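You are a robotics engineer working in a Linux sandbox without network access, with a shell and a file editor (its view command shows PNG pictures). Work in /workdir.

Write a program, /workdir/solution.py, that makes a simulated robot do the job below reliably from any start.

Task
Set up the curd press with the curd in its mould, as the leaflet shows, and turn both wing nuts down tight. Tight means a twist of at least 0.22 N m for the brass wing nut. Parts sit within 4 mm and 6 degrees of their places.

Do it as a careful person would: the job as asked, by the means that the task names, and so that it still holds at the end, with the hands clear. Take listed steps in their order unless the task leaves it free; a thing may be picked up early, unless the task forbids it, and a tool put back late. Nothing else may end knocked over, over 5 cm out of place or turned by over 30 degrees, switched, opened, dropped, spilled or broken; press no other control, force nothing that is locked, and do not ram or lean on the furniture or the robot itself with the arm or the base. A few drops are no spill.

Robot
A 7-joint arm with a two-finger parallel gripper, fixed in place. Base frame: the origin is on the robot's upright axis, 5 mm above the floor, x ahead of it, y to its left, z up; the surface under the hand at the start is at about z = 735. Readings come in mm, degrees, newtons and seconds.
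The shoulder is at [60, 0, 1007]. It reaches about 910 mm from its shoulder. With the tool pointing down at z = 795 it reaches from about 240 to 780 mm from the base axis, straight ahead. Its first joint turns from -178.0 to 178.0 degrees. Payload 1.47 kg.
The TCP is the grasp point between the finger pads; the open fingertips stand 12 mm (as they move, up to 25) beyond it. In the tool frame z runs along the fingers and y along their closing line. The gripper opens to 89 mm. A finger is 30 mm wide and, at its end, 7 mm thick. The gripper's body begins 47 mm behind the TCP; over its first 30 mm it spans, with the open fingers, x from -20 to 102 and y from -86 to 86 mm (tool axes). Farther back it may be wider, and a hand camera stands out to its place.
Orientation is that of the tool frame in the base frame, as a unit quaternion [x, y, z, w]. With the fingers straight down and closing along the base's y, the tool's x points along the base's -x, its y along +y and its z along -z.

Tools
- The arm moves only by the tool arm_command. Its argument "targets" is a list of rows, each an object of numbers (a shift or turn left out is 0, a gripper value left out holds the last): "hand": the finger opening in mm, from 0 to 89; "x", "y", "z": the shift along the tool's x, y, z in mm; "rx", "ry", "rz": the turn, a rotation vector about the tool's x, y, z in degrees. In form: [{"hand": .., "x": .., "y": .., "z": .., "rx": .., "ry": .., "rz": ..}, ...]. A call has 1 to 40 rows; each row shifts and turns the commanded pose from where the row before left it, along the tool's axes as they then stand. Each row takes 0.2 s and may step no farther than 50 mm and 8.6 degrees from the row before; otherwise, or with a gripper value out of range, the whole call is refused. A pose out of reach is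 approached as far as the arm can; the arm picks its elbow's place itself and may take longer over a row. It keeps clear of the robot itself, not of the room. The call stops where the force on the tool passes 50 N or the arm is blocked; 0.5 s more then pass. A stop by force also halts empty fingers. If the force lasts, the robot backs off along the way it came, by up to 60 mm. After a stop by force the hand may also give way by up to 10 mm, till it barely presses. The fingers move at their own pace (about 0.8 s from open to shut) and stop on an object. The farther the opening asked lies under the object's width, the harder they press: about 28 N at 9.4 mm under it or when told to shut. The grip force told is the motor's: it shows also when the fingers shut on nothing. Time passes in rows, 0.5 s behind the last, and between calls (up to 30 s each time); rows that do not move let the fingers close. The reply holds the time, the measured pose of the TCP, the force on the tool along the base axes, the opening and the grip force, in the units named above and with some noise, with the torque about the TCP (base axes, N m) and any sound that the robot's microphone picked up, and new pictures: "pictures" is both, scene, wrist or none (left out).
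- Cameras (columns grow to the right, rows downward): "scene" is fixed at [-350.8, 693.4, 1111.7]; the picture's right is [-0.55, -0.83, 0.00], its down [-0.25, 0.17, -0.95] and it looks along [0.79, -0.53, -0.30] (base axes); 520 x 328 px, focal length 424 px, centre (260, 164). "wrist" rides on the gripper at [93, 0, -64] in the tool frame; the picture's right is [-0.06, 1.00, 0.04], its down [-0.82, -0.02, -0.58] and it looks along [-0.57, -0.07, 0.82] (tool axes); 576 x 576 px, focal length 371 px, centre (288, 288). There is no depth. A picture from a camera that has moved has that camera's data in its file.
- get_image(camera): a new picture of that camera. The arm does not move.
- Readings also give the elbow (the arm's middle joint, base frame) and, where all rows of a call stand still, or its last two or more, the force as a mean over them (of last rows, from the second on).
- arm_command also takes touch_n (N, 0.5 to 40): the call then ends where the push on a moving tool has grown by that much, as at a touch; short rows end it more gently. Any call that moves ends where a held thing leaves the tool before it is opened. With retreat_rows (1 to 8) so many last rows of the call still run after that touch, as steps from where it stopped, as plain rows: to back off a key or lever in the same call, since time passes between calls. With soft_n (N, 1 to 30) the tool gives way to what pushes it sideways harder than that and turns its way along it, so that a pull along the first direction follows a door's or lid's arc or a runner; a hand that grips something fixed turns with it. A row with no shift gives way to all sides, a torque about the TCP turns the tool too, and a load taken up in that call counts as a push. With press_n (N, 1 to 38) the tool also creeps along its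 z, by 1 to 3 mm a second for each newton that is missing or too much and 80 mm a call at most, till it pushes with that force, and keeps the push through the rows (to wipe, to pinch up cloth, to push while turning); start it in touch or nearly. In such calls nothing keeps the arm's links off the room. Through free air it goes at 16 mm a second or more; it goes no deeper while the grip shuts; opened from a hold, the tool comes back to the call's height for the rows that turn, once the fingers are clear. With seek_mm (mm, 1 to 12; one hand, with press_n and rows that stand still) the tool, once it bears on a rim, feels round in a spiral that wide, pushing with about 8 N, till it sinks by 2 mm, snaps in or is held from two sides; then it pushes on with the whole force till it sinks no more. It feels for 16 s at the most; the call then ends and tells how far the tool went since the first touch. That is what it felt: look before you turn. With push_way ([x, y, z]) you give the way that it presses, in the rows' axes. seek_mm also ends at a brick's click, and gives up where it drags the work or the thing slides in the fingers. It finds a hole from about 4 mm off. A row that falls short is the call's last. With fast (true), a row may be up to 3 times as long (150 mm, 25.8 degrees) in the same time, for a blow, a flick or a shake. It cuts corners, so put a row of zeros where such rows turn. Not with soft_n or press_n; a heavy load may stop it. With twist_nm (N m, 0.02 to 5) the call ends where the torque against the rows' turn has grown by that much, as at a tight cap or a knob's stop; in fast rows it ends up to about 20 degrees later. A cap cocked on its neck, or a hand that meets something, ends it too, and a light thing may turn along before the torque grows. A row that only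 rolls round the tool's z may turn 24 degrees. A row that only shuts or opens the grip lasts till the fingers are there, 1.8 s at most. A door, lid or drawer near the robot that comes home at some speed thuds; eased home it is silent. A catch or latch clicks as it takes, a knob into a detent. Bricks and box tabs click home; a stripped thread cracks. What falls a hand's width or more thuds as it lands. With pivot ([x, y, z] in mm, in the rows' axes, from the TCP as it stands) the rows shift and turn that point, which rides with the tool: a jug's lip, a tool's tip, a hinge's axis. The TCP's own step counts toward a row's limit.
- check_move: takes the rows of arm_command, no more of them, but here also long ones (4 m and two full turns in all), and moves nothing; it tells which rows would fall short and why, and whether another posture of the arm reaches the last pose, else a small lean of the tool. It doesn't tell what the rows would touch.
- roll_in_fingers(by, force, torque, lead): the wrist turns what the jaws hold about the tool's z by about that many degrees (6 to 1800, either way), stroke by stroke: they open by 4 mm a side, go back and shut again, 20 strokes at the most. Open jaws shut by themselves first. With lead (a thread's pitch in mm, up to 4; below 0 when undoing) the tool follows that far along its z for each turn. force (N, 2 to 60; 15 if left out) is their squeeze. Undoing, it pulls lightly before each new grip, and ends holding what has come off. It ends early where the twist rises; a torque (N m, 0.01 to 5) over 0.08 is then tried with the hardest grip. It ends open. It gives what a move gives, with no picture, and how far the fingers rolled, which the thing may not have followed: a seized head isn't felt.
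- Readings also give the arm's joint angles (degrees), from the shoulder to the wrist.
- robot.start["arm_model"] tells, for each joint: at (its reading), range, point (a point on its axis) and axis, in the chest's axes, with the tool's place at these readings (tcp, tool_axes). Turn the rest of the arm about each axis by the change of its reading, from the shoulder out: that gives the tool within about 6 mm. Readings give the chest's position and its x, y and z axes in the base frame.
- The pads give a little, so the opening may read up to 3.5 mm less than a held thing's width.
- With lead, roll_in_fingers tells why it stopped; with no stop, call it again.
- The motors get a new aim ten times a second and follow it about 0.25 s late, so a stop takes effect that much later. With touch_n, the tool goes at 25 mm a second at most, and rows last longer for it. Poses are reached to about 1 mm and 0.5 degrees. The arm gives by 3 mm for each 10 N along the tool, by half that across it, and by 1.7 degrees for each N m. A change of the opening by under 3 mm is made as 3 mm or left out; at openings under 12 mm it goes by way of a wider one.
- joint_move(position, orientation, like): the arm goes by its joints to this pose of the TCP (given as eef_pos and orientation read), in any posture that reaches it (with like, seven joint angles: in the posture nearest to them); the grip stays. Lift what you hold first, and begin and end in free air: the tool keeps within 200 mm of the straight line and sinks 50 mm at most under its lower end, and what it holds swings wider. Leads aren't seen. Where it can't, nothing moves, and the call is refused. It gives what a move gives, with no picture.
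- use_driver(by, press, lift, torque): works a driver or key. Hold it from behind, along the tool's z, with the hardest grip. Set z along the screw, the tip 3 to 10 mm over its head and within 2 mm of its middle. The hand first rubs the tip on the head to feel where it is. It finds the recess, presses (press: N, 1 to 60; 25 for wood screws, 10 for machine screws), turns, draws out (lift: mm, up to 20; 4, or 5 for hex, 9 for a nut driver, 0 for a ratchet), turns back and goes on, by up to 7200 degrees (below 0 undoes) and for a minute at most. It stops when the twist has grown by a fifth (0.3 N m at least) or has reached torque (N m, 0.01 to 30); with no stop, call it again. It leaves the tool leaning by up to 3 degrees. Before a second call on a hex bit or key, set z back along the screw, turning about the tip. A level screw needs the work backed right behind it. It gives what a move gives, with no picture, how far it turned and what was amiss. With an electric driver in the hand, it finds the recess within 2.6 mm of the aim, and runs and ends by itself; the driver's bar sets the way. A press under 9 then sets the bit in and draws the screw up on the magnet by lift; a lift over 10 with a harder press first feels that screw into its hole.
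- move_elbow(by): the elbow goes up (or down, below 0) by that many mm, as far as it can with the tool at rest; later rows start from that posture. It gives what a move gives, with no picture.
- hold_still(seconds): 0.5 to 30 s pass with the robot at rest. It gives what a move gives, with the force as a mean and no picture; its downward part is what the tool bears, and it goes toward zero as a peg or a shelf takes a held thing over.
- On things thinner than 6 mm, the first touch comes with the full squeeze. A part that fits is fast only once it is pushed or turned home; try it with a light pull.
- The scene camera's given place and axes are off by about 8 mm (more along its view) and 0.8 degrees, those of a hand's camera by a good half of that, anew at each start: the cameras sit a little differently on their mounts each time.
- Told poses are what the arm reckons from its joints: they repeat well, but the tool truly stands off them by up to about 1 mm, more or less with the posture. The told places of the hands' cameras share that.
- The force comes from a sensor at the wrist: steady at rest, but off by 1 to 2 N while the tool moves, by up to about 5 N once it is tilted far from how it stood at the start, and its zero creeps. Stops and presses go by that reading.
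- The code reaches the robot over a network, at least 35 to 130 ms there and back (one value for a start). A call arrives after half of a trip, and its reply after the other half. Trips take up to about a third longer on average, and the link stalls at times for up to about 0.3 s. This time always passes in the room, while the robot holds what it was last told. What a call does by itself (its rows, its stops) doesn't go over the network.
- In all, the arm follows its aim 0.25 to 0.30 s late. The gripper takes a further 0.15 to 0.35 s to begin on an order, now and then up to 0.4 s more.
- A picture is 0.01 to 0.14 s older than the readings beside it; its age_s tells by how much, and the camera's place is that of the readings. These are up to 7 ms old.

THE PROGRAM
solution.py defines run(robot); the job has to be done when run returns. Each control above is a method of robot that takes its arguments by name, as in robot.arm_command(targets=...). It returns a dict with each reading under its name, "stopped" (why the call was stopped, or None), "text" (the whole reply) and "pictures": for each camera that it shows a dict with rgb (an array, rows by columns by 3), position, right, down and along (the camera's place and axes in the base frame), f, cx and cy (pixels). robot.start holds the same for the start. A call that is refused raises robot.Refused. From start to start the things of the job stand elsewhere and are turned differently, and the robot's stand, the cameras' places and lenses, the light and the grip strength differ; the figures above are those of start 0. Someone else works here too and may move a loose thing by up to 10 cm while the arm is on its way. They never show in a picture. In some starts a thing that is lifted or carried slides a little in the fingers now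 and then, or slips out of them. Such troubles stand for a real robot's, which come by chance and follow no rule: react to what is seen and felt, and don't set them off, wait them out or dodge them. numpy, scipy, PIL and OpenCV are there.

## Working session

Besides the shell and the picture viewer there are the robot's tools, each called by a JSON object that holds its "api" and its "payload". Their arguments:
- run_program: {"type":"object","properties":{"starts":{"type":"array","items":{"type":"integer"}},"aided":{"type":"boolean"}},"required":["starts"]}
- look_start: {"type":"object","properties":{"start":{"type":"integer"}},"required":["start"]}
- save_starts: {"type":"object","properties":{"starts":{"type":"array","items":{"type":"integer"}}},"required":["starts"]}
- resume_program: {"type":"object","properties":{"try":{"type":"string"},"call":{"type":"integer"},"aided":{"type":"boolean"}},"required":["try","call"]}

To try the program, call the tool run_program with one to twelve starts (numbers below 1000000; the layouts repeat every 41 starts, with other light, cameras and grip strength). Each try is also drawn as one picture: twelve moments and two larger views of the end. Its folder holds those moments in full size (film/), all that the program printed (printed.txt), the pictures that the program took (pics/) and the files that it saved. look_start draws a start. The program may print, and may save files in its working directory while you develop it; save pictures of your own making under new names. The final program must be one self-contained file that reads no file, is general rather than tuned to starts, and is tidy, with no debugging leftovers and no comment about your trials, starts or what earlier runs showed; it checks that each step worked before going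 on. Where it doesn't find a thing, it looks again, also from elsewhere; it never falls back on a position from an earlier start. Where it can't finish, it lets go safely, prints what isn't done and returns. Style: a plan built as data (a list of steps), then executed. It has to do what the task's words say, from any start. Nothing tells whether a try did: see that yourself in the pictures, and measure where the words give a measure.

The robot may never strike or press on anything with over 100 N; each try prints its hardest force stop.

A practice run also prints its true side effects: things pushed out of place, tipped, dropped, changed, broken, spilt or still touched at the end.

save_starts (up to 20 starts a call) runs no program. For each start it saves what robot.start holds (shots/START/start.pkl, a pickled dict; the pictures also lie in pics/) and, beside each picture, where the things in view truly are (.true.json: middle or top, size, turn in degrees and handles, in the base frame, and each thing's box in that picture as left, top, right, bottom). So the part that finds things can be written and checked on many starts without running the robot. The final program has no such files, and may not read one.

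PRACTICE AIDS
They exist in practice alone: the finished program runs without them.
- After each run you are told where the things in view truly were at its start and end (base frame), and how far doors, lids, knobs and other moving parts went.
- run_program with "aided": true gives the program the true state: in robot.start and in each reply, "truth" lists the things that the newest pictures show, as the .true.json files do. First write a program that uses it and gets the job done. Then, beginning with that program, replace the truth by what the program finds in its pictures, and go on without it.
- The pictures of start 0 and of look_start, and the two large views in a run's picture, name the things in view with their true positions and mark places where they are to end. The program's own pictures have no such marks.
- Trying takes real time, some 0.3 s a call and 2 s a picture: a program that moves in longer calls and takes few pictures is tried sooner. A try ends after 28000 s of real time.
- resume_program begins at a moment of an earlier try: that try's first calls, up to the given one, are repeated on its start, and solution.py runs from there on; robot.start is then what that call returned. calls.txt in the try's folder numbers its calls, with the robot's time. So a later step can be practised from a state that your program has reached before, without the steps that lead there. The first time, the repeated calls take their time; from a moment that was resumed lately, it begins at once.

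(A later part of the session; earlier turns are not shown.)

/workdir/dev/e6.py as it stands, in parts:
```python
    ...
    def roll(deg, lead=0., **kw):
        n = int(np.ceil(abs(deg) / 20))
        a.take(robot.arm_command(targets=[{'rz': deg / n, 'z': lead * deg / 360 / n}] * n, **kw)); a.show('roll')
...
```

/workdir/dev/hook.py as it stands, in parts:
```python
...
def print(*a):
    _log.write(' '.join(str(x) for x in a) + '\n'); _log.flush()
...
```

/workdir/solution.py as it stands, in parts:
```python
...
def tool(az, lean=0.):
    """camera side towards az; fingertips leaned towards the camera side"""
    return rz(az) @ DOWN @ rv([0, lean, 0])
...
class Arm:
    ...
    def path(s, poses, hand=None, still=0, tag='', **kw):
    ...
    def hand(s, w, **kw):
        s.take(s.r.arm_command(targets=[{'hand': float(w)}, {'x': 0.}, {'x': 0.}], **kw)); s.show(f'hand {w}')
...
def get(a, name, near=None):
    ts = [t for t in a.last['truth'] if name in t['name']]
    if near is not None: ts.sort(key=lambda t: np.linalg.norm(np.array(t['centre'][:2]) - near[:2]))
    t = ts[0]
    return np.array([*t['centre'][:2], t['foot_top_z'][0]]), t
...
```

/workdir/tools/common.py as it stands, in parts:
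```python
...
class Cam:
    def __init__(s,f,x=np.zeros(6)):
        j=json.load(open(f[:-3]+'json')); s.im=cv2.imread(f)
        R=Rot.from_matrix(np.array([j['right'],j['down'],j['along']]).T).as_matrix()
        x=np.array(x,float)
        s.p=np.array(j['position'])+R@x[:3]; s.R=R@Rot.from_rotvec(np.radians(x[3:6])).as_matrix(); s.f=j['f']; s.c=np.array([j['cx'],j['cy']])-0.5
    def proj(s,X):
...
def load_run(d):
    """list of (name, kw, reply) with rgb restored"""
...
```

```bash
cd /workdir; mkdir -p src
cat > tools/build.sh <<'E'
#!/bin/bash
cd /workdir; python3 - "$@" <<'P'
import glob,sys
s='\n\n'.join(open(f).read() for f in sorted(glob.glob('src/*.py')))
open('dev/main.py','w').write(s)
for a in sys.argv[1:]:
    if a!='dev': s+='\n\n'+open(a).read()
if len(sys.argv)>1: s+=open('dev/hook.py').read()
open('solution.py','w').write(s)
P
E
chmod +x tools/build.sh
cat > src/1_geometry.py <<'E'
"""Set up the curd press as its leaflet shows and turn both wing nuts down tight.

Lengths are in mm and angles in degrees. A pose is a 4 x 4 matrix in the robot's base frame.
"""
import itertools
from dataclasses import dataclass, field
from functools import cached_property, lru_cache

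import cv2
import numpy as np
from scipy.optimize import least_squares
from scipy.spatial.transform import Rotation


class Trouble(Exception):
    """A step did not work out."""


# ---------------------------------------------------------------- geometry

UP = np.array([0.0, 0.0, 1.0])


def shift(x=0.0, y=0.0, z=0.0):
    pose = np.eye(4)
    pose[:3, 3] = x, y, z
    return pose


def turn(x=0.0, y=0.0, z=0.0):
    """The turn by a rotation vector."""
    pose = np.eye(4)
    pose[:3, :3] = cv2.Rodrigues(np.radians([x, y, z]))[0]
    return pose


def inverse(pose):
    return np.linalg.inv(pose)


def origin(pose):
    return pose[:3, 3].copy()


def rotation_vector(pose):
    return Rotation.from_matrix(pose[:3, :3]).as_rotvec(degrees=True)


def moved_to(pose, point):
    """The same orientation at another point."""
    return shift(*(point - origin(pose))) @ pose


def raised(pose, height):
    return shift(z=height) @ pose


def apply(pose, points):
    return np.asarray(points, float) @ pose[:3, :3].T + pose[:3, 3]


def norm(vectors):
    return np.linalg.norm(vectors, axis=-1)


def unit(vectors):
    return vectors / np.maximum(norm(vectors), 1e-9)[..., None]


def wrap(angle):
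    return (angle + 180) % 360 - 180


def direction(angle):
    return np.array([np.cos(np.radians(angle)), np.sin(np.radians(angle)), 0.0])


def azimuth(vector):
    return np.degrees(np.arctan2(vector[1], vector[0]))


def swing_between(a, b):
    """The rotation vector of the shortest turn from one unit vector to another."""
    axis = np.cross(a, b)
    return unit(axis) * np.degrees(np.arctan2(norm(axis), a @ b))


def tilt(pose):
    return norm(swing_between(UP, pose[:3, 2]))


def circle(radius, z, x=0.0, count=36):
    angles = np.linspace(0, 2 * np.pi, count, endpoint=False)
    return np.c_[x + radius * np.cos(angles), radius * np.sin(angles), np.full(count, z)]


def lathe(*profile, x=0.0):
    """Points on a round body, from (radius, z) pairs."""
    return np.vstack([circle(radius, z, x) for radius, z in profile])


def lattice(xs, ys, zs):
    return np.array(list(itertools.product(xs, ys, zs)), float)
E
cat > src/2_kit.py <<'E'
# ---------------------------------------------------------------- the kit
# Nominal sizes, each from the middle of the part's underside. The kit's scale is measured.

ROD_X, ROD_TOP, BASE_TOP = 85.0, 203.0, 40.0
THREAD_START, THREAD_PITCH = 192.0, 1.25
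WING = [(7, 3), (19, 11), (22, 17), (22, 20.5), (19.5, 23), (16.5, 23), (7, 12.5)]


@dataclass(frozen=True, eq=False)
class Shape:
    name: str
    colour: str
    solids: list  # convex pieces, as points; together they make the outline
    rims: list = field(default_factory=list)  # circular edges that face up
    period: int = 0  # the turn about z after which it looks the same; 0 if it is round

    @cached_property
    def points(self):
        return np.vstack(self.solids)


BASE = Shape("press base", "wood",
             [np.vstack([lattice((-125, 125), (-85, 85), (3, 37)),
                         lattice((-123, 123), (-83, 83), (0, 40))])],
             [circle(3.3, ROD_TOP, x) for x in (-ROD_X, ROD_X)], 180)
DISH = Shape("drip dish", "steel", [lathe((55, 22))], [circle(55, 22)])
MOULD = Shape("mould", "white", [lathe((32.5, 0), (33.5, 1), (33.5, 66))])
CURD = Shape("curd", "cream", [lathe((26, 0), (28.3, 5), (29, 21), (28.3, 37), (26, 42))])
FOLLOWER = Shape("follower", "blue", [lathe((28.3, 0), (29.3, 1), (29.3, 11), (28.3, 12)),
                                      lathe((11, 12), (11, 36.5), (9.5, 38))])
BLOCK = Shape("pusher block", "wood", [lathe((21.5, 0), (21.5, 44.5), (20, 46))])
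BAR = Shape("pressure bar", "wood", [lattice((-112, 112), (-18, 18), (0, 18))],
            [circle(5, 18, x) for x in (-ROD_X, ROD_X)], 180)
SPACER = Shape("spacer", "black", [lathe((11, 0), (11, 18))])
NUT = Shape("wing nut", "brass",
            [lathe((8.5, 0), (7.7, 13))]
            + [np.array([(side * x, y, z) for x, z in WING for y in (-1.7, 1.7)])
               for side in (-1, 1)], period=180)

UPRIGHT, ON_SIDE = np.eye(4), turn(x=90)
E
cat > src/3_vision.py <<'E'
# ---------------------------------------------------------------- the hand camera

# Ranges of log(red / green), log(blue / green) and log(green), each less the table's.
COLOURS = {
    "table": ((-0.07, 0.05), (-0.14, 0.08), (-1.0, 0.7)),
    "wood": ((0.2, 0.65), (-1.3, -0.17), (-1.6, 0.7)),
    "brass": ((0.1, 0.6), (-4.0, -0.4), (-1.8, 0.9)),
    "cream": ((0.07, 0.24), (-0.55, -0.07), (-0.55, 1.0)),
    "white": ((0.055, 0.24), (-0.06, 0.25), (-0.45, 1.0)),
    "steel": ((0.055, 0.28), (-0.3, 0.2), (-1.7, 0.7)),
    "blue": ((-4.0, -0.2), (0.2, 1.5), (-1.8, 0.7)),
    "black": ((-0.5, 0.7), (-0.6, 0.7), (-6.0, -1.05)),
}


def tip_reach(gap):
    """How far the fingertips stand beyond the TCP; they swing on 55 mm links."""
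    return np.sqrt(55.0 ** 2 - (gap / 2 - 9) ** 2) - 30


def finger_solids(gap):
    """The fingers and their links as convex pieces in the tool frame."""
    tip, inner = tip_reach(gap), gap / 2
    pieces = [lattice((-15, 15), (inner, inner + 7), (tip - 16, tip)),
              lattice((-15, 15), (inner, inner + 13), (tip - 50, tip - 14)),
              np.vstack([lattice((-15, 15), (inner + 2, inner + 20), (tip - 42,)),
                         lattice((-15, 15), (min(inner, 25), inner + 48), (tip - 75,))])]
    return [piece * [1, side, 1] for piece in pieces for side in (-1, 1)]


def sample(image, pixels):
    """The image at fractional pixels of any array shape; zero outside the image."""
    grid = np.asarray(pixels, np.float32)
    values = cv2.remap(image, grid.reshape(len(grid), -1, 2), None, cv2.INTER_LINEAR)
    return values.reshape(grid.shape[:-1] + image.shape[2:])


def commonest(tones, guess):
    """The tone at the peak of the hue's density that lies nearest to the guess."""
    for width in (0.08, 0.06, 0.04, 0.03, 0.03):
        near = norm(tones[:, :2] - guess[:2]) < width
        if near.sum() > 200:
            guess = np.median(tones[near], axis=0)
    return guess


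@dataclass
class Camera:
    """What is learnt of the hand camera: how far it sits off its told place, and its tint."""
    correction: np.ndarray = field(default_factory=lambda: np.eye(4))
    table_tone: np.ndarray = None


class View:
    """One picture of the hand camera, with the pose of the tool."""

    def __init__(self, camera, picture, tool, gap):
        self.camera, self.tool, self.gap = camera, tool, gap
        self.rgb = np.ascontiguousarray(picture["rgb"], np.uint8)
        self.focal = picture["f"]
        self.centre = np.array([picture["cx"], picture["cy"]]) - 0.5
        axes = np.column_stack([picture[name] for name in ("right", "down", "along")])
        self.told = shift(*picture["position"]) @ turn(*rotation_vector(axes))
        self.log = np.log(self.rgb.astype(np.float32) + 6)
        self.tones = self.log[..., [0, 2, 1]] - self.log[..., 1:2] * np.float32([1, 1, 0])
        self._likeness = {}

    @property
    def pose(self):
        return self.told @ self.camera.correction

    def project(self, points):
        local = apply(inverse(self.pose), points)
        pixels = self.focal * local[..., :2] / np.maximum(local[..., 2:], 1) + self.centre
        return np.clip(pixels, -5000, 5000)

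    def cover(self, solids, margin=0):
        """The mask of convex solids, grown by a margin in pixels."""
        mask = np.zeros(self.rgb.shape[:2], np.uint8)
        for solid in solids:
            hull = cv2.convexHull(np.round(self.project(solid) * 8).astype(np.int32))
            cv2.fillConvexPoly(mask, hull, 1, shift=3)
        return cv2.dilate(mask, np.ones((2 * margin + 1,) * 2, np.uint8))

    def fingers(self, margin):
        return self.cover([apply(self.tool, solid) for solid in finger_solids(self.gap)], margin)

    @cached_property
    def clear(self):
        """1 where the fingers don't hide the scene."""
        mask = 1 - self.fingers(5).astype(np.float32)
        return np.pad(mask[3:-3, 3:-3], 3)

    @cached_property
    def table_tone(self):
        return commonest(self.tones[::3, ::3].reshape(-1, 3), self.camera.table_tone)

    def likeness(self, colour):
        """For each pixel, from 0 to 1, how much it looks like that colour."""
        if colour not in self._likeness:
            tones = cv2.GaussianBlur(self.tones, (0, 0), 0.7) - np.float32(self.table_tone)
            low, high = np.float32(COLOURS[colour]).T
            inside = np.minimum(tones - low, high - tones) / np.float32([0.04, 0.08, 0.3])
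            self._likeness[colour] = np.clip(inside + 0.5, 0, 1).prod(axis=2)
        return self._likeness[colour]


def match_features(views):
    """Matched features: the told camera poses (n, 2, 4, 4) and the rays in them (n, 2, 3)."""
    sift = cv2.SIFT_create(700, contrastThreshold=0.02, enable_precise_upscale=True)
    found = []
    for view in views:
        grey = cv2.cvtColor(view.rgb, cv2.COLOR_RGB2GRAY)
        keys, descriptors = sift.detectAndCompute(grey, 1 - view.fingers(25))
        if len(keys) > 2:
            flat = (np.array([key.pt for key in keys]) - view.centre) / view.focal
            found.append((view.told, unit(np.c_[flat, np.ones(len(flat))]), descriptors))
    poses, rays = [], []
    for (pose_a, rays_a, a), (pose_b, rays_b, b) in itertools.combinations(found, 2):
        for best, second in cv2.BFMatcher().knnMatch(a, b, k=2):
            if best.distance < 0.75 * second.distance:
                poses.append((pose_a, pose_b))
                rays.append((rays_a[best.queryIdx], rays_b[best.trainIdx]))
    if len(poses) < 50:
        raise Trouble("the hand camera's pictures have too little in common")
    return np.array(poses), np.array(rays)


def calibrate(camera, views):
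    """Find how the camera truly sits on the hand. Gives the points that were seen twice."""
    def correction(x):
        return shift(*x[:3]) @ turn(*x[3:])

    def sightlines(x, chosen):
        true = poses[chosen] @ correction(x)
        return true[..., :3, 3], np.einsum("nkij,nkj->nki", true[..., :3, :3], rays[chosen])

    def misses(x, chosen):
        starts, ways = sightlines(x, chosen)
        normals = np.cross((starts[:, 1] - starts[:, 0])[:, None], ways)
        return views[0].focal * (normals[:, 0] * ways[:, 1]).sum(1) / (norm(norm(normals)) + 1e-6)

    poses, rays = match_features(views)
    x, everything, usual = np.zeros(6), slice(None), np.repeat([8.0, 1.0], 3)
    for limit in (12, 4, 1.5):
        chosen = abs(misses(x, everything)) < limit
        x = least_squares(lambda y: np.r_[misses(y, chosen), y / usual], x,
                          loss="soft_l1", f_scale=limit / 5).x
    camera.correction = correction(x)

    starts, ways = sightlines(x, abs(misses(x, everything)) < 1)
    normal = np.cross(ways[:, 0], ways[:, 1])
    depth = (np.cross(starts[:, 1] - starts[:, 0], ways[:, 1]) * normal).sum(1)
    depth /= norm(normal) ** 2 + 1e-12
    return (starts[:, 0] + ways[:, 0] * depth[:, None])[(norm(normal) > 0.15) & (depth > 100)]


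def outline(view, solids, spacing=4.0):
    """Points on the outline that convex solids make in a view, and its outward normals there."""
    flats = [view.project(solid).astype(np.float32) for solid in solids]
    orders = [cv2.convexHull(flat, returnPoints=False)[:, 0] for flat in flats]
    hulls = [flat[order] for flat, order in zip(flats, orders)]
    sides = [np.roll(hull, -1, axis=0) - hull for hull in hulls]
    outward = [unit(side[:, ::-1] * [1, -1]) for side in sides]
    points, normals = [], []
    for k, solid in enumerate(solids):
        ends = np.r_[0, np.cumsum(norm(sides[k]))]
        count = int(np.clip(ends[-1] / spacing, 24, 160))
        place = np.interp((np.arange(count) + 0.5) / count * ends[-1], ends, np.arange(len(ends)))
        index = np.minimum(place.astype(int), len(sides[k]) - 1)
        share = (place - index)[:, None]
        corners = solid[orders[k]]
        here = corners[index] * (1 - share) + np.roll(corners, -1, axis=0)[index] * share
        pixels, bare = view.project(here), np.ones(count, bool)
        for other in set(range(len(solids))) - {k}:
            bare &= ((pixels[:, None] - hulls[other]) * outward[other]).sum(2).max(1) > 1.5
        points.append(here[bare])
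        normals.append(outward[k][index][bare])
    return np.vstack(points), np.vstack(normals)


def rim_normals(view, rim):
    pixels = view.project(rim)
    return unit((np.roll(pixels, -1, axis=0) - np.roll(pixels, 1, axis=0))[:, ::-1] * [1, -1])


def find_edges(view, clear, points, normals, reach, colour=None):
    """How many pixels along its normal each point's edge lies, and how sure that is.

    With a colour, edges that have it on their inner side alone count most.
    """
    offsets = np.arange(-np.ceil(reach) - 3, np.ceil(reach) + 3.1, 0.5)
    lines = view.project(points)[:, None] + offsets[:, None] * normals[:, None]
    profile = sample(view.rgb.astype(np.float32), lines)
    strength = norm(profile[:, 8:-4] - profile[:, 4:-8])
    strength /= 25 + np.median(profile[..., 1], axis=1, keepdims=True)
    merit = np.minimum(strength, 0.25) + 0.3 * strength
    if colour:
        like = sample(view.likeness(colour), lines)
        merit *= np.clip(like[:, :-12] - like[:, 12:], 0.05, 1)
    seen = sample(clear, lines) > 0.99
    merit *= seen[:, :-12] * seen[:, 12:] * np.exp(-0.7 * (offsets[6:-6] / reach) ** 2)
    rows = np.arange(len(points))[:, None]
    best = merit.argmax(axis=1)[:, None]
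    around = np.clip(best + np.arange(-3, 4), 0, merit.shape[1] - 1)
    peak = strength[rows, around]
    peak = np.maximum(peak - 0.6 * peak.max(axis=1, keepdims=True), 1e-9)
    found = (peak * offsets[6:-6][around]).sum(1) / peak.sum(1)
    return found, np.minimum(merit[rows, best][:, 0] / 0.2, 1) * seen[:, len(offsets) // 2]


def fit(shape, pose, scale, views, freedom, axes=np.eye(4), reaches=(8, 4, 2, 2), masks=None):
    """Move a shape till its edges lie on those in the views. Gives its pose and scale.

    The freedom tells how far it may be off: three shifts and three turns in the given axes,
    and the scale in percent. Masks, one for each view, are 0 where it is hidden.
    """
    free = np.flatnonzero(freedom)
    stiffness = 1 / np.asarray(freedom, float)[free]
    pivot = moved_to(axes, apply(pose, shape.points.mean(axis=0) * scale))
    masks = masks or [view.clear for view in views]

    def change(x):
        grown = np.diag([1 + x[6] / 100] * 3 + [1])
        return pivot @ shift(*x[:3]) @ turn(*x[3:6]) @ grown @ inverse(pivot)

    x = np.zeros(7)
    for reach in reaches:
        placed = change(x) @ pose
        nudges = [change(x + 0.1 * np.eye(7)[k]) @ inverse(change(x)) for k in free]
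        slopes, errors, weights = [], [], []
        for view, mask in zip(views, masks):
            solids = [apply(placed, solid * scale) for solid in shape.solids]
            edges = [(*outline(view, solids), shape.colour)]
            for rim in (apply(placed, rim * scale) for rim in shape.rims):
                edges.append((rim, rim_normals(view, rim), None))
            for points, normals, colour in edges:
                error, weight = find_edges(view, mask, points, normals, reach, colour)
                moved = view.project(np.array([apply(nudge, points) for nudge in nudges]))
                slopes.append(((moved - view.project(points)) * normals).sum(2).T / 0.1)
                errors.append(error)
                weights.append(weight)
        slopes, errors, weights = np.vstack(slopes), np.hstack(errors), np.hstack(weights)
        step = np.zeros(len(free))
        for width in (reach, reach / 2, reach / 3, reach / 4):
            weighted = slopes.T * weights / (1 + ((errors - slopes @ step) / width) ** 2)
            step = np.linalg.solve(weighted @ slopes + np.diag(stiffness ** 2),
                                   weighted @ errors - stiffness ** 2 * x[free])
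        x[free] += step
    growth = 1 + x[6] / 100
    return change(x) @ pose @ np.diag([1 / growth] * 3 + [1]), scale * growth


def agreement(shape, pose, scale, views, masks=None):
    """The share of the outline with the shape's colour inside and not outside; None if unseen."""
    shares = []
    for view, mask in zip(views, masks or [view.clear for view in views]):
        points, normals = outline(view, [apply(pose, solid * scale) for solid in shape.solids])
        lines = view.project(points)[:, None] + np.array([[-2.0], [3.0]]) * normals[:, None]
        seen = (sample(mask, lines) > 0.99).all(axis=1)
        if seen.mean() > (0.2 if shape in (BASE, BAR) else 0.4):
            like = sample(view.likeness(shape.colour), lines)[seen]
            shares.append(like[:, 0] * (1 - like[:, 1]))
    return np.hstack(shares).mean() if shares else None


def evidence(views, colour, grid):
    """How much of a colour the views show, on average, at each point of a grid."""
    total = count = 0
    for view in views:
        pixels = view.project(grid)
        seen = sample(view.clear, pixels)
        total, count = total + seen * sample(view.likeness(colour), pixels), count + seen
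    return total / np.maximum(count, 1)


def level_grid(frame, half_x, half_y, cell):
    """A grid of points in a frame's xy plane; columns run along x."""
    x, y = np.meshgrid(np.arange(-half_x, half_x, cell), np.arange(-half_y, half_y, cell))
    return apply(frame, np.dstack([x, y, np.zeros_like(x)]))


def footprint_kernel(solids, cell):
    """A filter that answers to the solids, seen from above, on a bare background."""
    half = int(norm(np.vstack(solids)[:, :2]).max() / cell) + 7
    body = np.zeros((2 * half + 1,) * 2, np.uint8)
    for solid in solids:
        hull = cv2.convexHull(np.round((solid[:, :2] / cell + half) * 8).astype(np.int32))
        cv2.fillConvexPoly(body, hull, 1, shift=3)
    away = cv2.distanceTransform(1 - body, cv2.DIST_L2, 3)
    band = (away > 1) & (away < 6)
    return np.float32(body / body.sum() - band / band.sum())
E
tools/build.sh; cat > tools/t1.py <<'E'
import sys,time; sys.path[:0]=['/workdir/tools','/workdir/dev']
from common import load_run,glob,Rot
from main import *
np.set_printoptions(precision=2,suppress=True,linewidth=200)
def views_of(d,cam):
    V=[]
    for n,kw,r in load_run(d):
        if 'wrist' in r['pictures'] and 'eef_pos' in r:
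            T=shift(*r['eef_pos']); T[:3,:3]=Rot.from_quat(r['orientation']).as_matrix()
            v=View(cam,r['pictures']['wrist'],T,r['finger_gap']); v.truth=r.get('truth'); V.append(v)
    return V
if __name__=='__main__':
  ims=[]
  for d in sorted(glob.glob('runs/012*')):
    if d.endswith('14'): continue
    cam=Camera(); V=views_of(d,cam); t=time.time(); P=calibrate(cam,V); t=time.time()-t
    g=level_grid(shift(400,150,740),750,900,5); r=norm(g[...,:2])
    tones=np.vstack([sample(v.tones,v.project(g))[(sample(v.clear,v.project(g))>.99)&(r>400)&(r<800)] for v in V])
    tones=tones[tones[:,2]>4.2]; gr=tones[:,0]+.3*tones[:,1]
    cam.table_tone=commonest(tones,np.median(tones[gr<np.percentile(gr,20)],axis=0))
    tb=[t for v in V for t in v.truth if 'base' in t['name']][0]
    T=shift(*tb['centre'][:2],tb['foot_top_z'][0])@turn(z=tb['yaw'])
    p,s=fit(BASE,moved_to(T,origin(T)*[1,1,0]+[3,3,740]),1.,V,[20,20,20,0,0,10,10],reaches=(16,12,8,4,2,2))
    print(d[-7:],origin(cam.correction),rotation_vector(cam.correction),'t%.1f'%t,len(P),cam.table_tone,'base',origin(p)-origin(T),'%.1f %.1f %.2f'%(wrap(azimuth(p[:3,0])-tb['yaw']),s*250-tb['size'][0],agreement(BASE,p,s,V)))
    e=evidence(V,'table',g); im=cv2.cvtColor((e*255).astype(np.uint8),cv2.COLOR_GRAY2BGR)
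    for q in P[P[:,2]>755]: cv2.circle(im,(int((q[0]+350)/5),int((q[1]+750)/5)),0,(0,int(np.clip(q[2]-755,0,255)),255))
    ims.append(im)
  ims.append(ims[0]*0); cv2.imwrite('pics/a.jpg',np.vstack([np.hstack(ims[:6]),np.hstack(ims[6:])]))
E
python3 tools/t1.py
```

```text
_start1 [-5.36  0.14 16.44] [-0.23 -0.46 -0.12] t1.8 1652 [ 0.02 -0.2   5.14] base [ 0.59  0.63 -1.07] -0.2 -1.2 0.86
start11 [-2.5  -2.81 -4.25] [0.35 0.   0.13] t1.8 2559 [ 0.01 -0.16  5.17] base [ 0.35  0.58 -1.41] 0.4 -0.1 0.91
start16 [-2.72 -1.89 -2.06] [-0.23  0.09 -0.01] t1.6 2896 [-0.09 -0.13  5.16] base [-0.22  0.69 -0.52] -0.4 -0.6 0.80
_start2 [ 0.24 -0.09  7.4 ] [0.55 0.01 0.1 ] t1.7 2751 [-0.05 -0.09  5.01] base [-0.2  -1.27  0.08] -0.7 -1.6 0.89
start20 [-1.25 -2.41  0.58] [0.18 0.25 0.47] t1.3 1395 [-0.07 -0.15  5.05] base [-0.29  0.68  0.07] 0.1 -0.6 0.89
start22 [ 0.65 -0.07 15.59] [ 0.34 -0.04 -0.42] t1.6 1647 [ 0.02 -0.31  5.1 ] base [ 0.67  1.42 -0.61] 0.3 -0.5 0.87
start23 [ 0.09  0.83 -2.46] [-0.14 -0.01  0.37] t1.3 1515 [-0.1  -0.18  5.23] base [ 0.46  0.25 -0.56] 0.1 -0.0 0.86
_start4 [-0.98  0.48  0.3 ] [-0.46  0.41  0.18] t1.5 1392 [-0.05 -0.22  4.84] base [-0.91 -0.45  1.9 ] -0.2 0.1 0.88
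_start6 [-3.41 -0.48 -3.16] [-0.64 -0.35 -0.21] t1.2 1859 [-0.17 -0.16  5.  ] base [ 0.37  0.   -0.69] 0.4 -1.0 0.89
_start7 [ 0.2  -0.28  5.86] [0.33 0.13 0.31] t1.9 1409 [-0.07 -0.19  5.18] base [-0.2   0.03  0.31] 0.1 -0.9 0.81
_start8 [ 0.07 -2.49 -5.66] [-0.19  0.55 -0.12] t1.4 1362 [ 0.02 -0.12  4.87] base [-0.95 -0.57  0.36] 0.3 -0.1 0.79
```

View /workdir/pics/a.jpg

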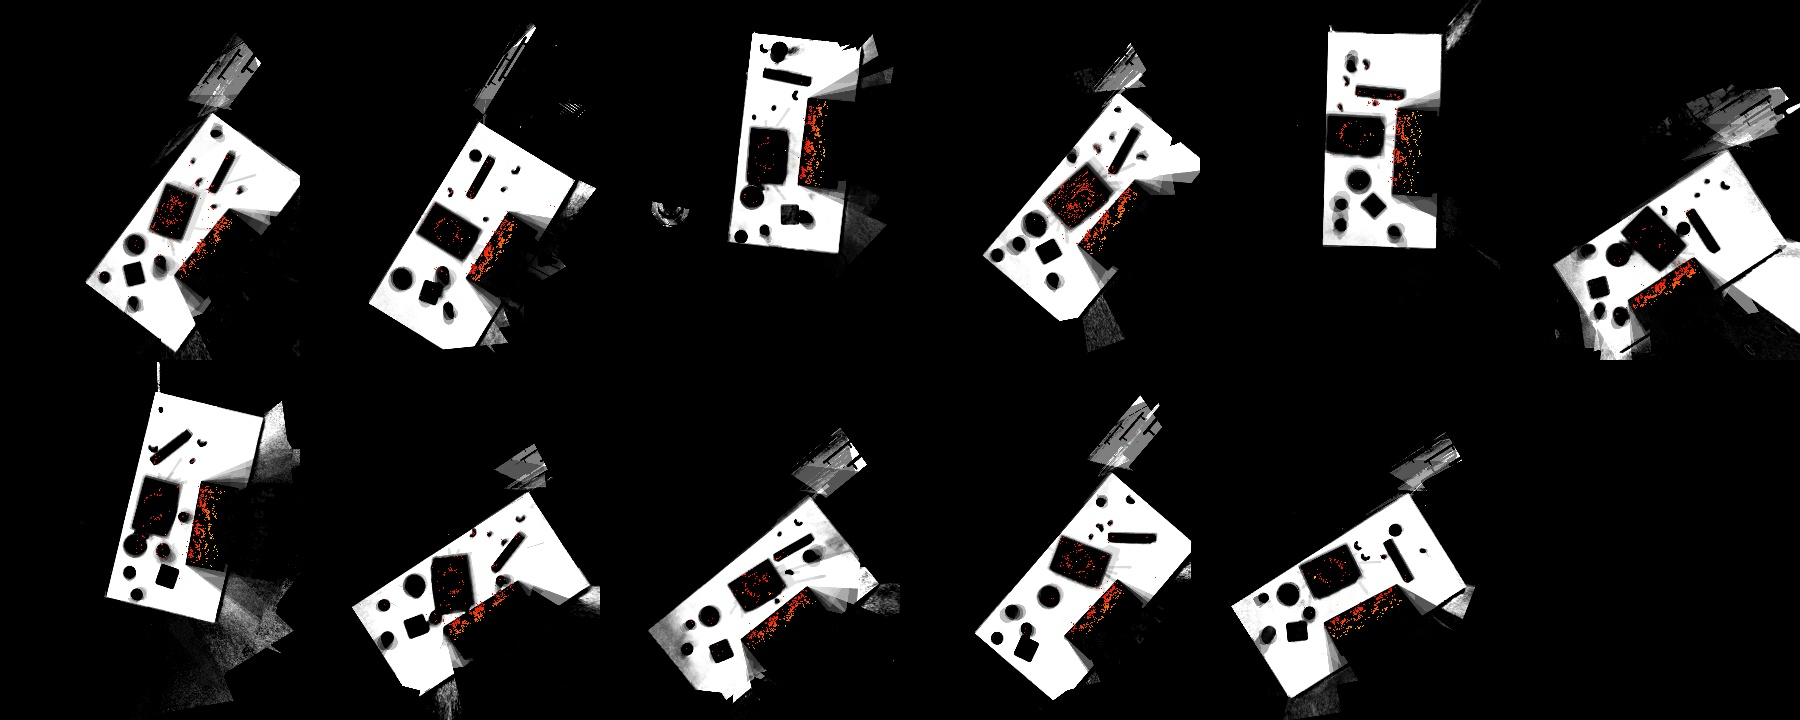

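```bash
cd /workdir && cat src/1_geometry.py src/2_kit.py
```

```text
"""Set up the curd press as its leaflet shows and turn both wing nuts down tight.

Lengths are in mm and angles in degrees. A pose is a 4 x 4 matrix in the robot's base frame.
"""
import itertools
from dataclasses import dataclass, field
from functools import cached_property, lru_cache

import cv2
import numpy as np
from scipy.optimize import least_squares
from scipy.spatial.transform import Rotation


class Trouble(Exception):
    """A step did not work out."""


# ---------------------------------------------------------------- geometry

UP = np.array([0.0, 0.0, 1.0])


def shift(x=0.0, y=0.0, z=0.0):
    pose = np.eye(4)
    pose[:3, 3] = x, y, z
    return pose


def turn(x=0.0, y=0.0, z=0.0):
    """The turn by a rotation vector."""
    pose = np.eye(4)
    pose[:3, :3] = cv2.Rodrigues(np.radians([x, y, z]))[0]
    return pose


def inverse(pose):
    return np.linalg.inv(pose)


def origin(pose):
    return pose[:3, 3].copy()


def rotation_vector(pose):
    return Rotation.from_matrix(pose[:3, :3]).as_rotvec(degrees=True)


def moved_to(pose, point):
    """The same orientation at another point."""
    return shift(*(point - origin(pose))) @ pose


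def raised(pose, height):
    return shift(z=height) @ pose


def apply(pose, points):
    return np.asarray(points, float) @ pose[:3, :3].T + pose[:3, 3]


def norm(vectors):
    return np.linalg.norm(vectors, axis=-1)


def unit(vectors):
    return vectors / np.maximum(norm(vectors), 1e-9)[..., None]


def wrap(angle):
    return (angle + 180) % 360 - 180


def direction(angle):
    return np.array([np.cos(np.radians(angle)), np.sin(np.radians(angle)), 0.0])


def azimuth(vector):
    return np.degrees(np.arctan2(vector[1], vector[0]))


def swing_between(a, b):
    """The rotation vector of the shortest turn from one unit vector to another."""
    axis = np.cross(a, b)
    return unit(axis) * np.degrees(np.arctan2(norm(axis), a @ b))


def tilt(pose):
    return norm(swing_between(UP, pose[:3, 2]))


def circle(radius, z, x=0.0, count=36):
    angles = np.linspace(0, 2 * np.pi, count, endpoint=False)
    return np.c_[x + radius * np.cos(angles), radius * np.sin(angles), np.full(count, z)]


def lathe(*profile, x=0.0):
    """Points on a round body, from (radius, z) pairs."""
    return np.vstack([circle(radius, z, x) for radius, z in profile])


def lattice(xs, ys, zs):
    return np.array(list(itertools.product(xs, ys, zs)), float)
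# ---------------------------------------------------------------- the kit
# Nominal sizes, each from the middle of the part's underside. The kit's scale is measured.

ROD_X, ROD_TOP, BASE_TOP = 85.0, 203.0, 40.0
THREAD_START, THREAD_PITCH = 192.0, 1.25
WING = [(7, 3), (19, 11), (22, 17), (22, 20.5), (19.5, 23), (16.5, 23), (7, 12.5)]


@dataclass(frozen=True, eq=False)
class Shape:
    name: str
    colour: str
    solids: list  # convex pieces, as points; together they make the outline
    rims: list = field(default_factory=list)  # circular edges that face up
    period: int = 0  # the turn about z after which it looks the same; 0 if it is round

    @cached_property
    def points(self):
        return np.vstack(self.solids)


BASE = Shape("press base", "wood",
             [np.vstack([lattice((-125, 125), (-85, 85), (3, 37)),
                         lattice((-123, 123), (-83, 83), (0, 40))])],
             [circle(3.3, ROD_TOP, x) for x in (-ROD_X, ROD_X)], 180)
DISH = Shape("drip dish", "steel", [lathe((55, 22))], [circle(55, 22)])
MOULD = Shape("mould", "white", [lathe((32.5, 0), (33.5, 1), (33.5, 66))])
CURD = Shape("curd", "cream", [lathe((26, 0), (28.3, 5), (29, 21), (28.3, 37), (26, 42))])
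FOLLOWER = Shape("follower", "blue", [lathe((28.3, 0), (29.3, 1), (29.3, 11), (28.3, 12)),
                                      lathe((11, 12), (11, 36.5), (9.5, 38))])
BLOCK = Shape("pusher block", "wood", [lathe((21.5, 0), (21.5, 44.5), (20, 46))])
BAR = Shape("pressure bar", "wood", [lattice((-112, 112), (-18, 18), (0, 18))],
            [circle(5, 18, x) for x in (-ROD_X, ROD_X)], 180)
SPACER = Shape("spacer", "black", [lathe((11, 0), (11, 18))])
NUT = Shape("wing nut", "brass",
            [lathe((8.5, 0), (7.7, 13))]
            + [np.array([(side * x, y, z) for x, z in WING for y in (-1.7, 1.7)])
               for side in (-1, 1)], period=180)

UPRIGHT, ON_SIDE = np.eye(4), turn(x=90)
```

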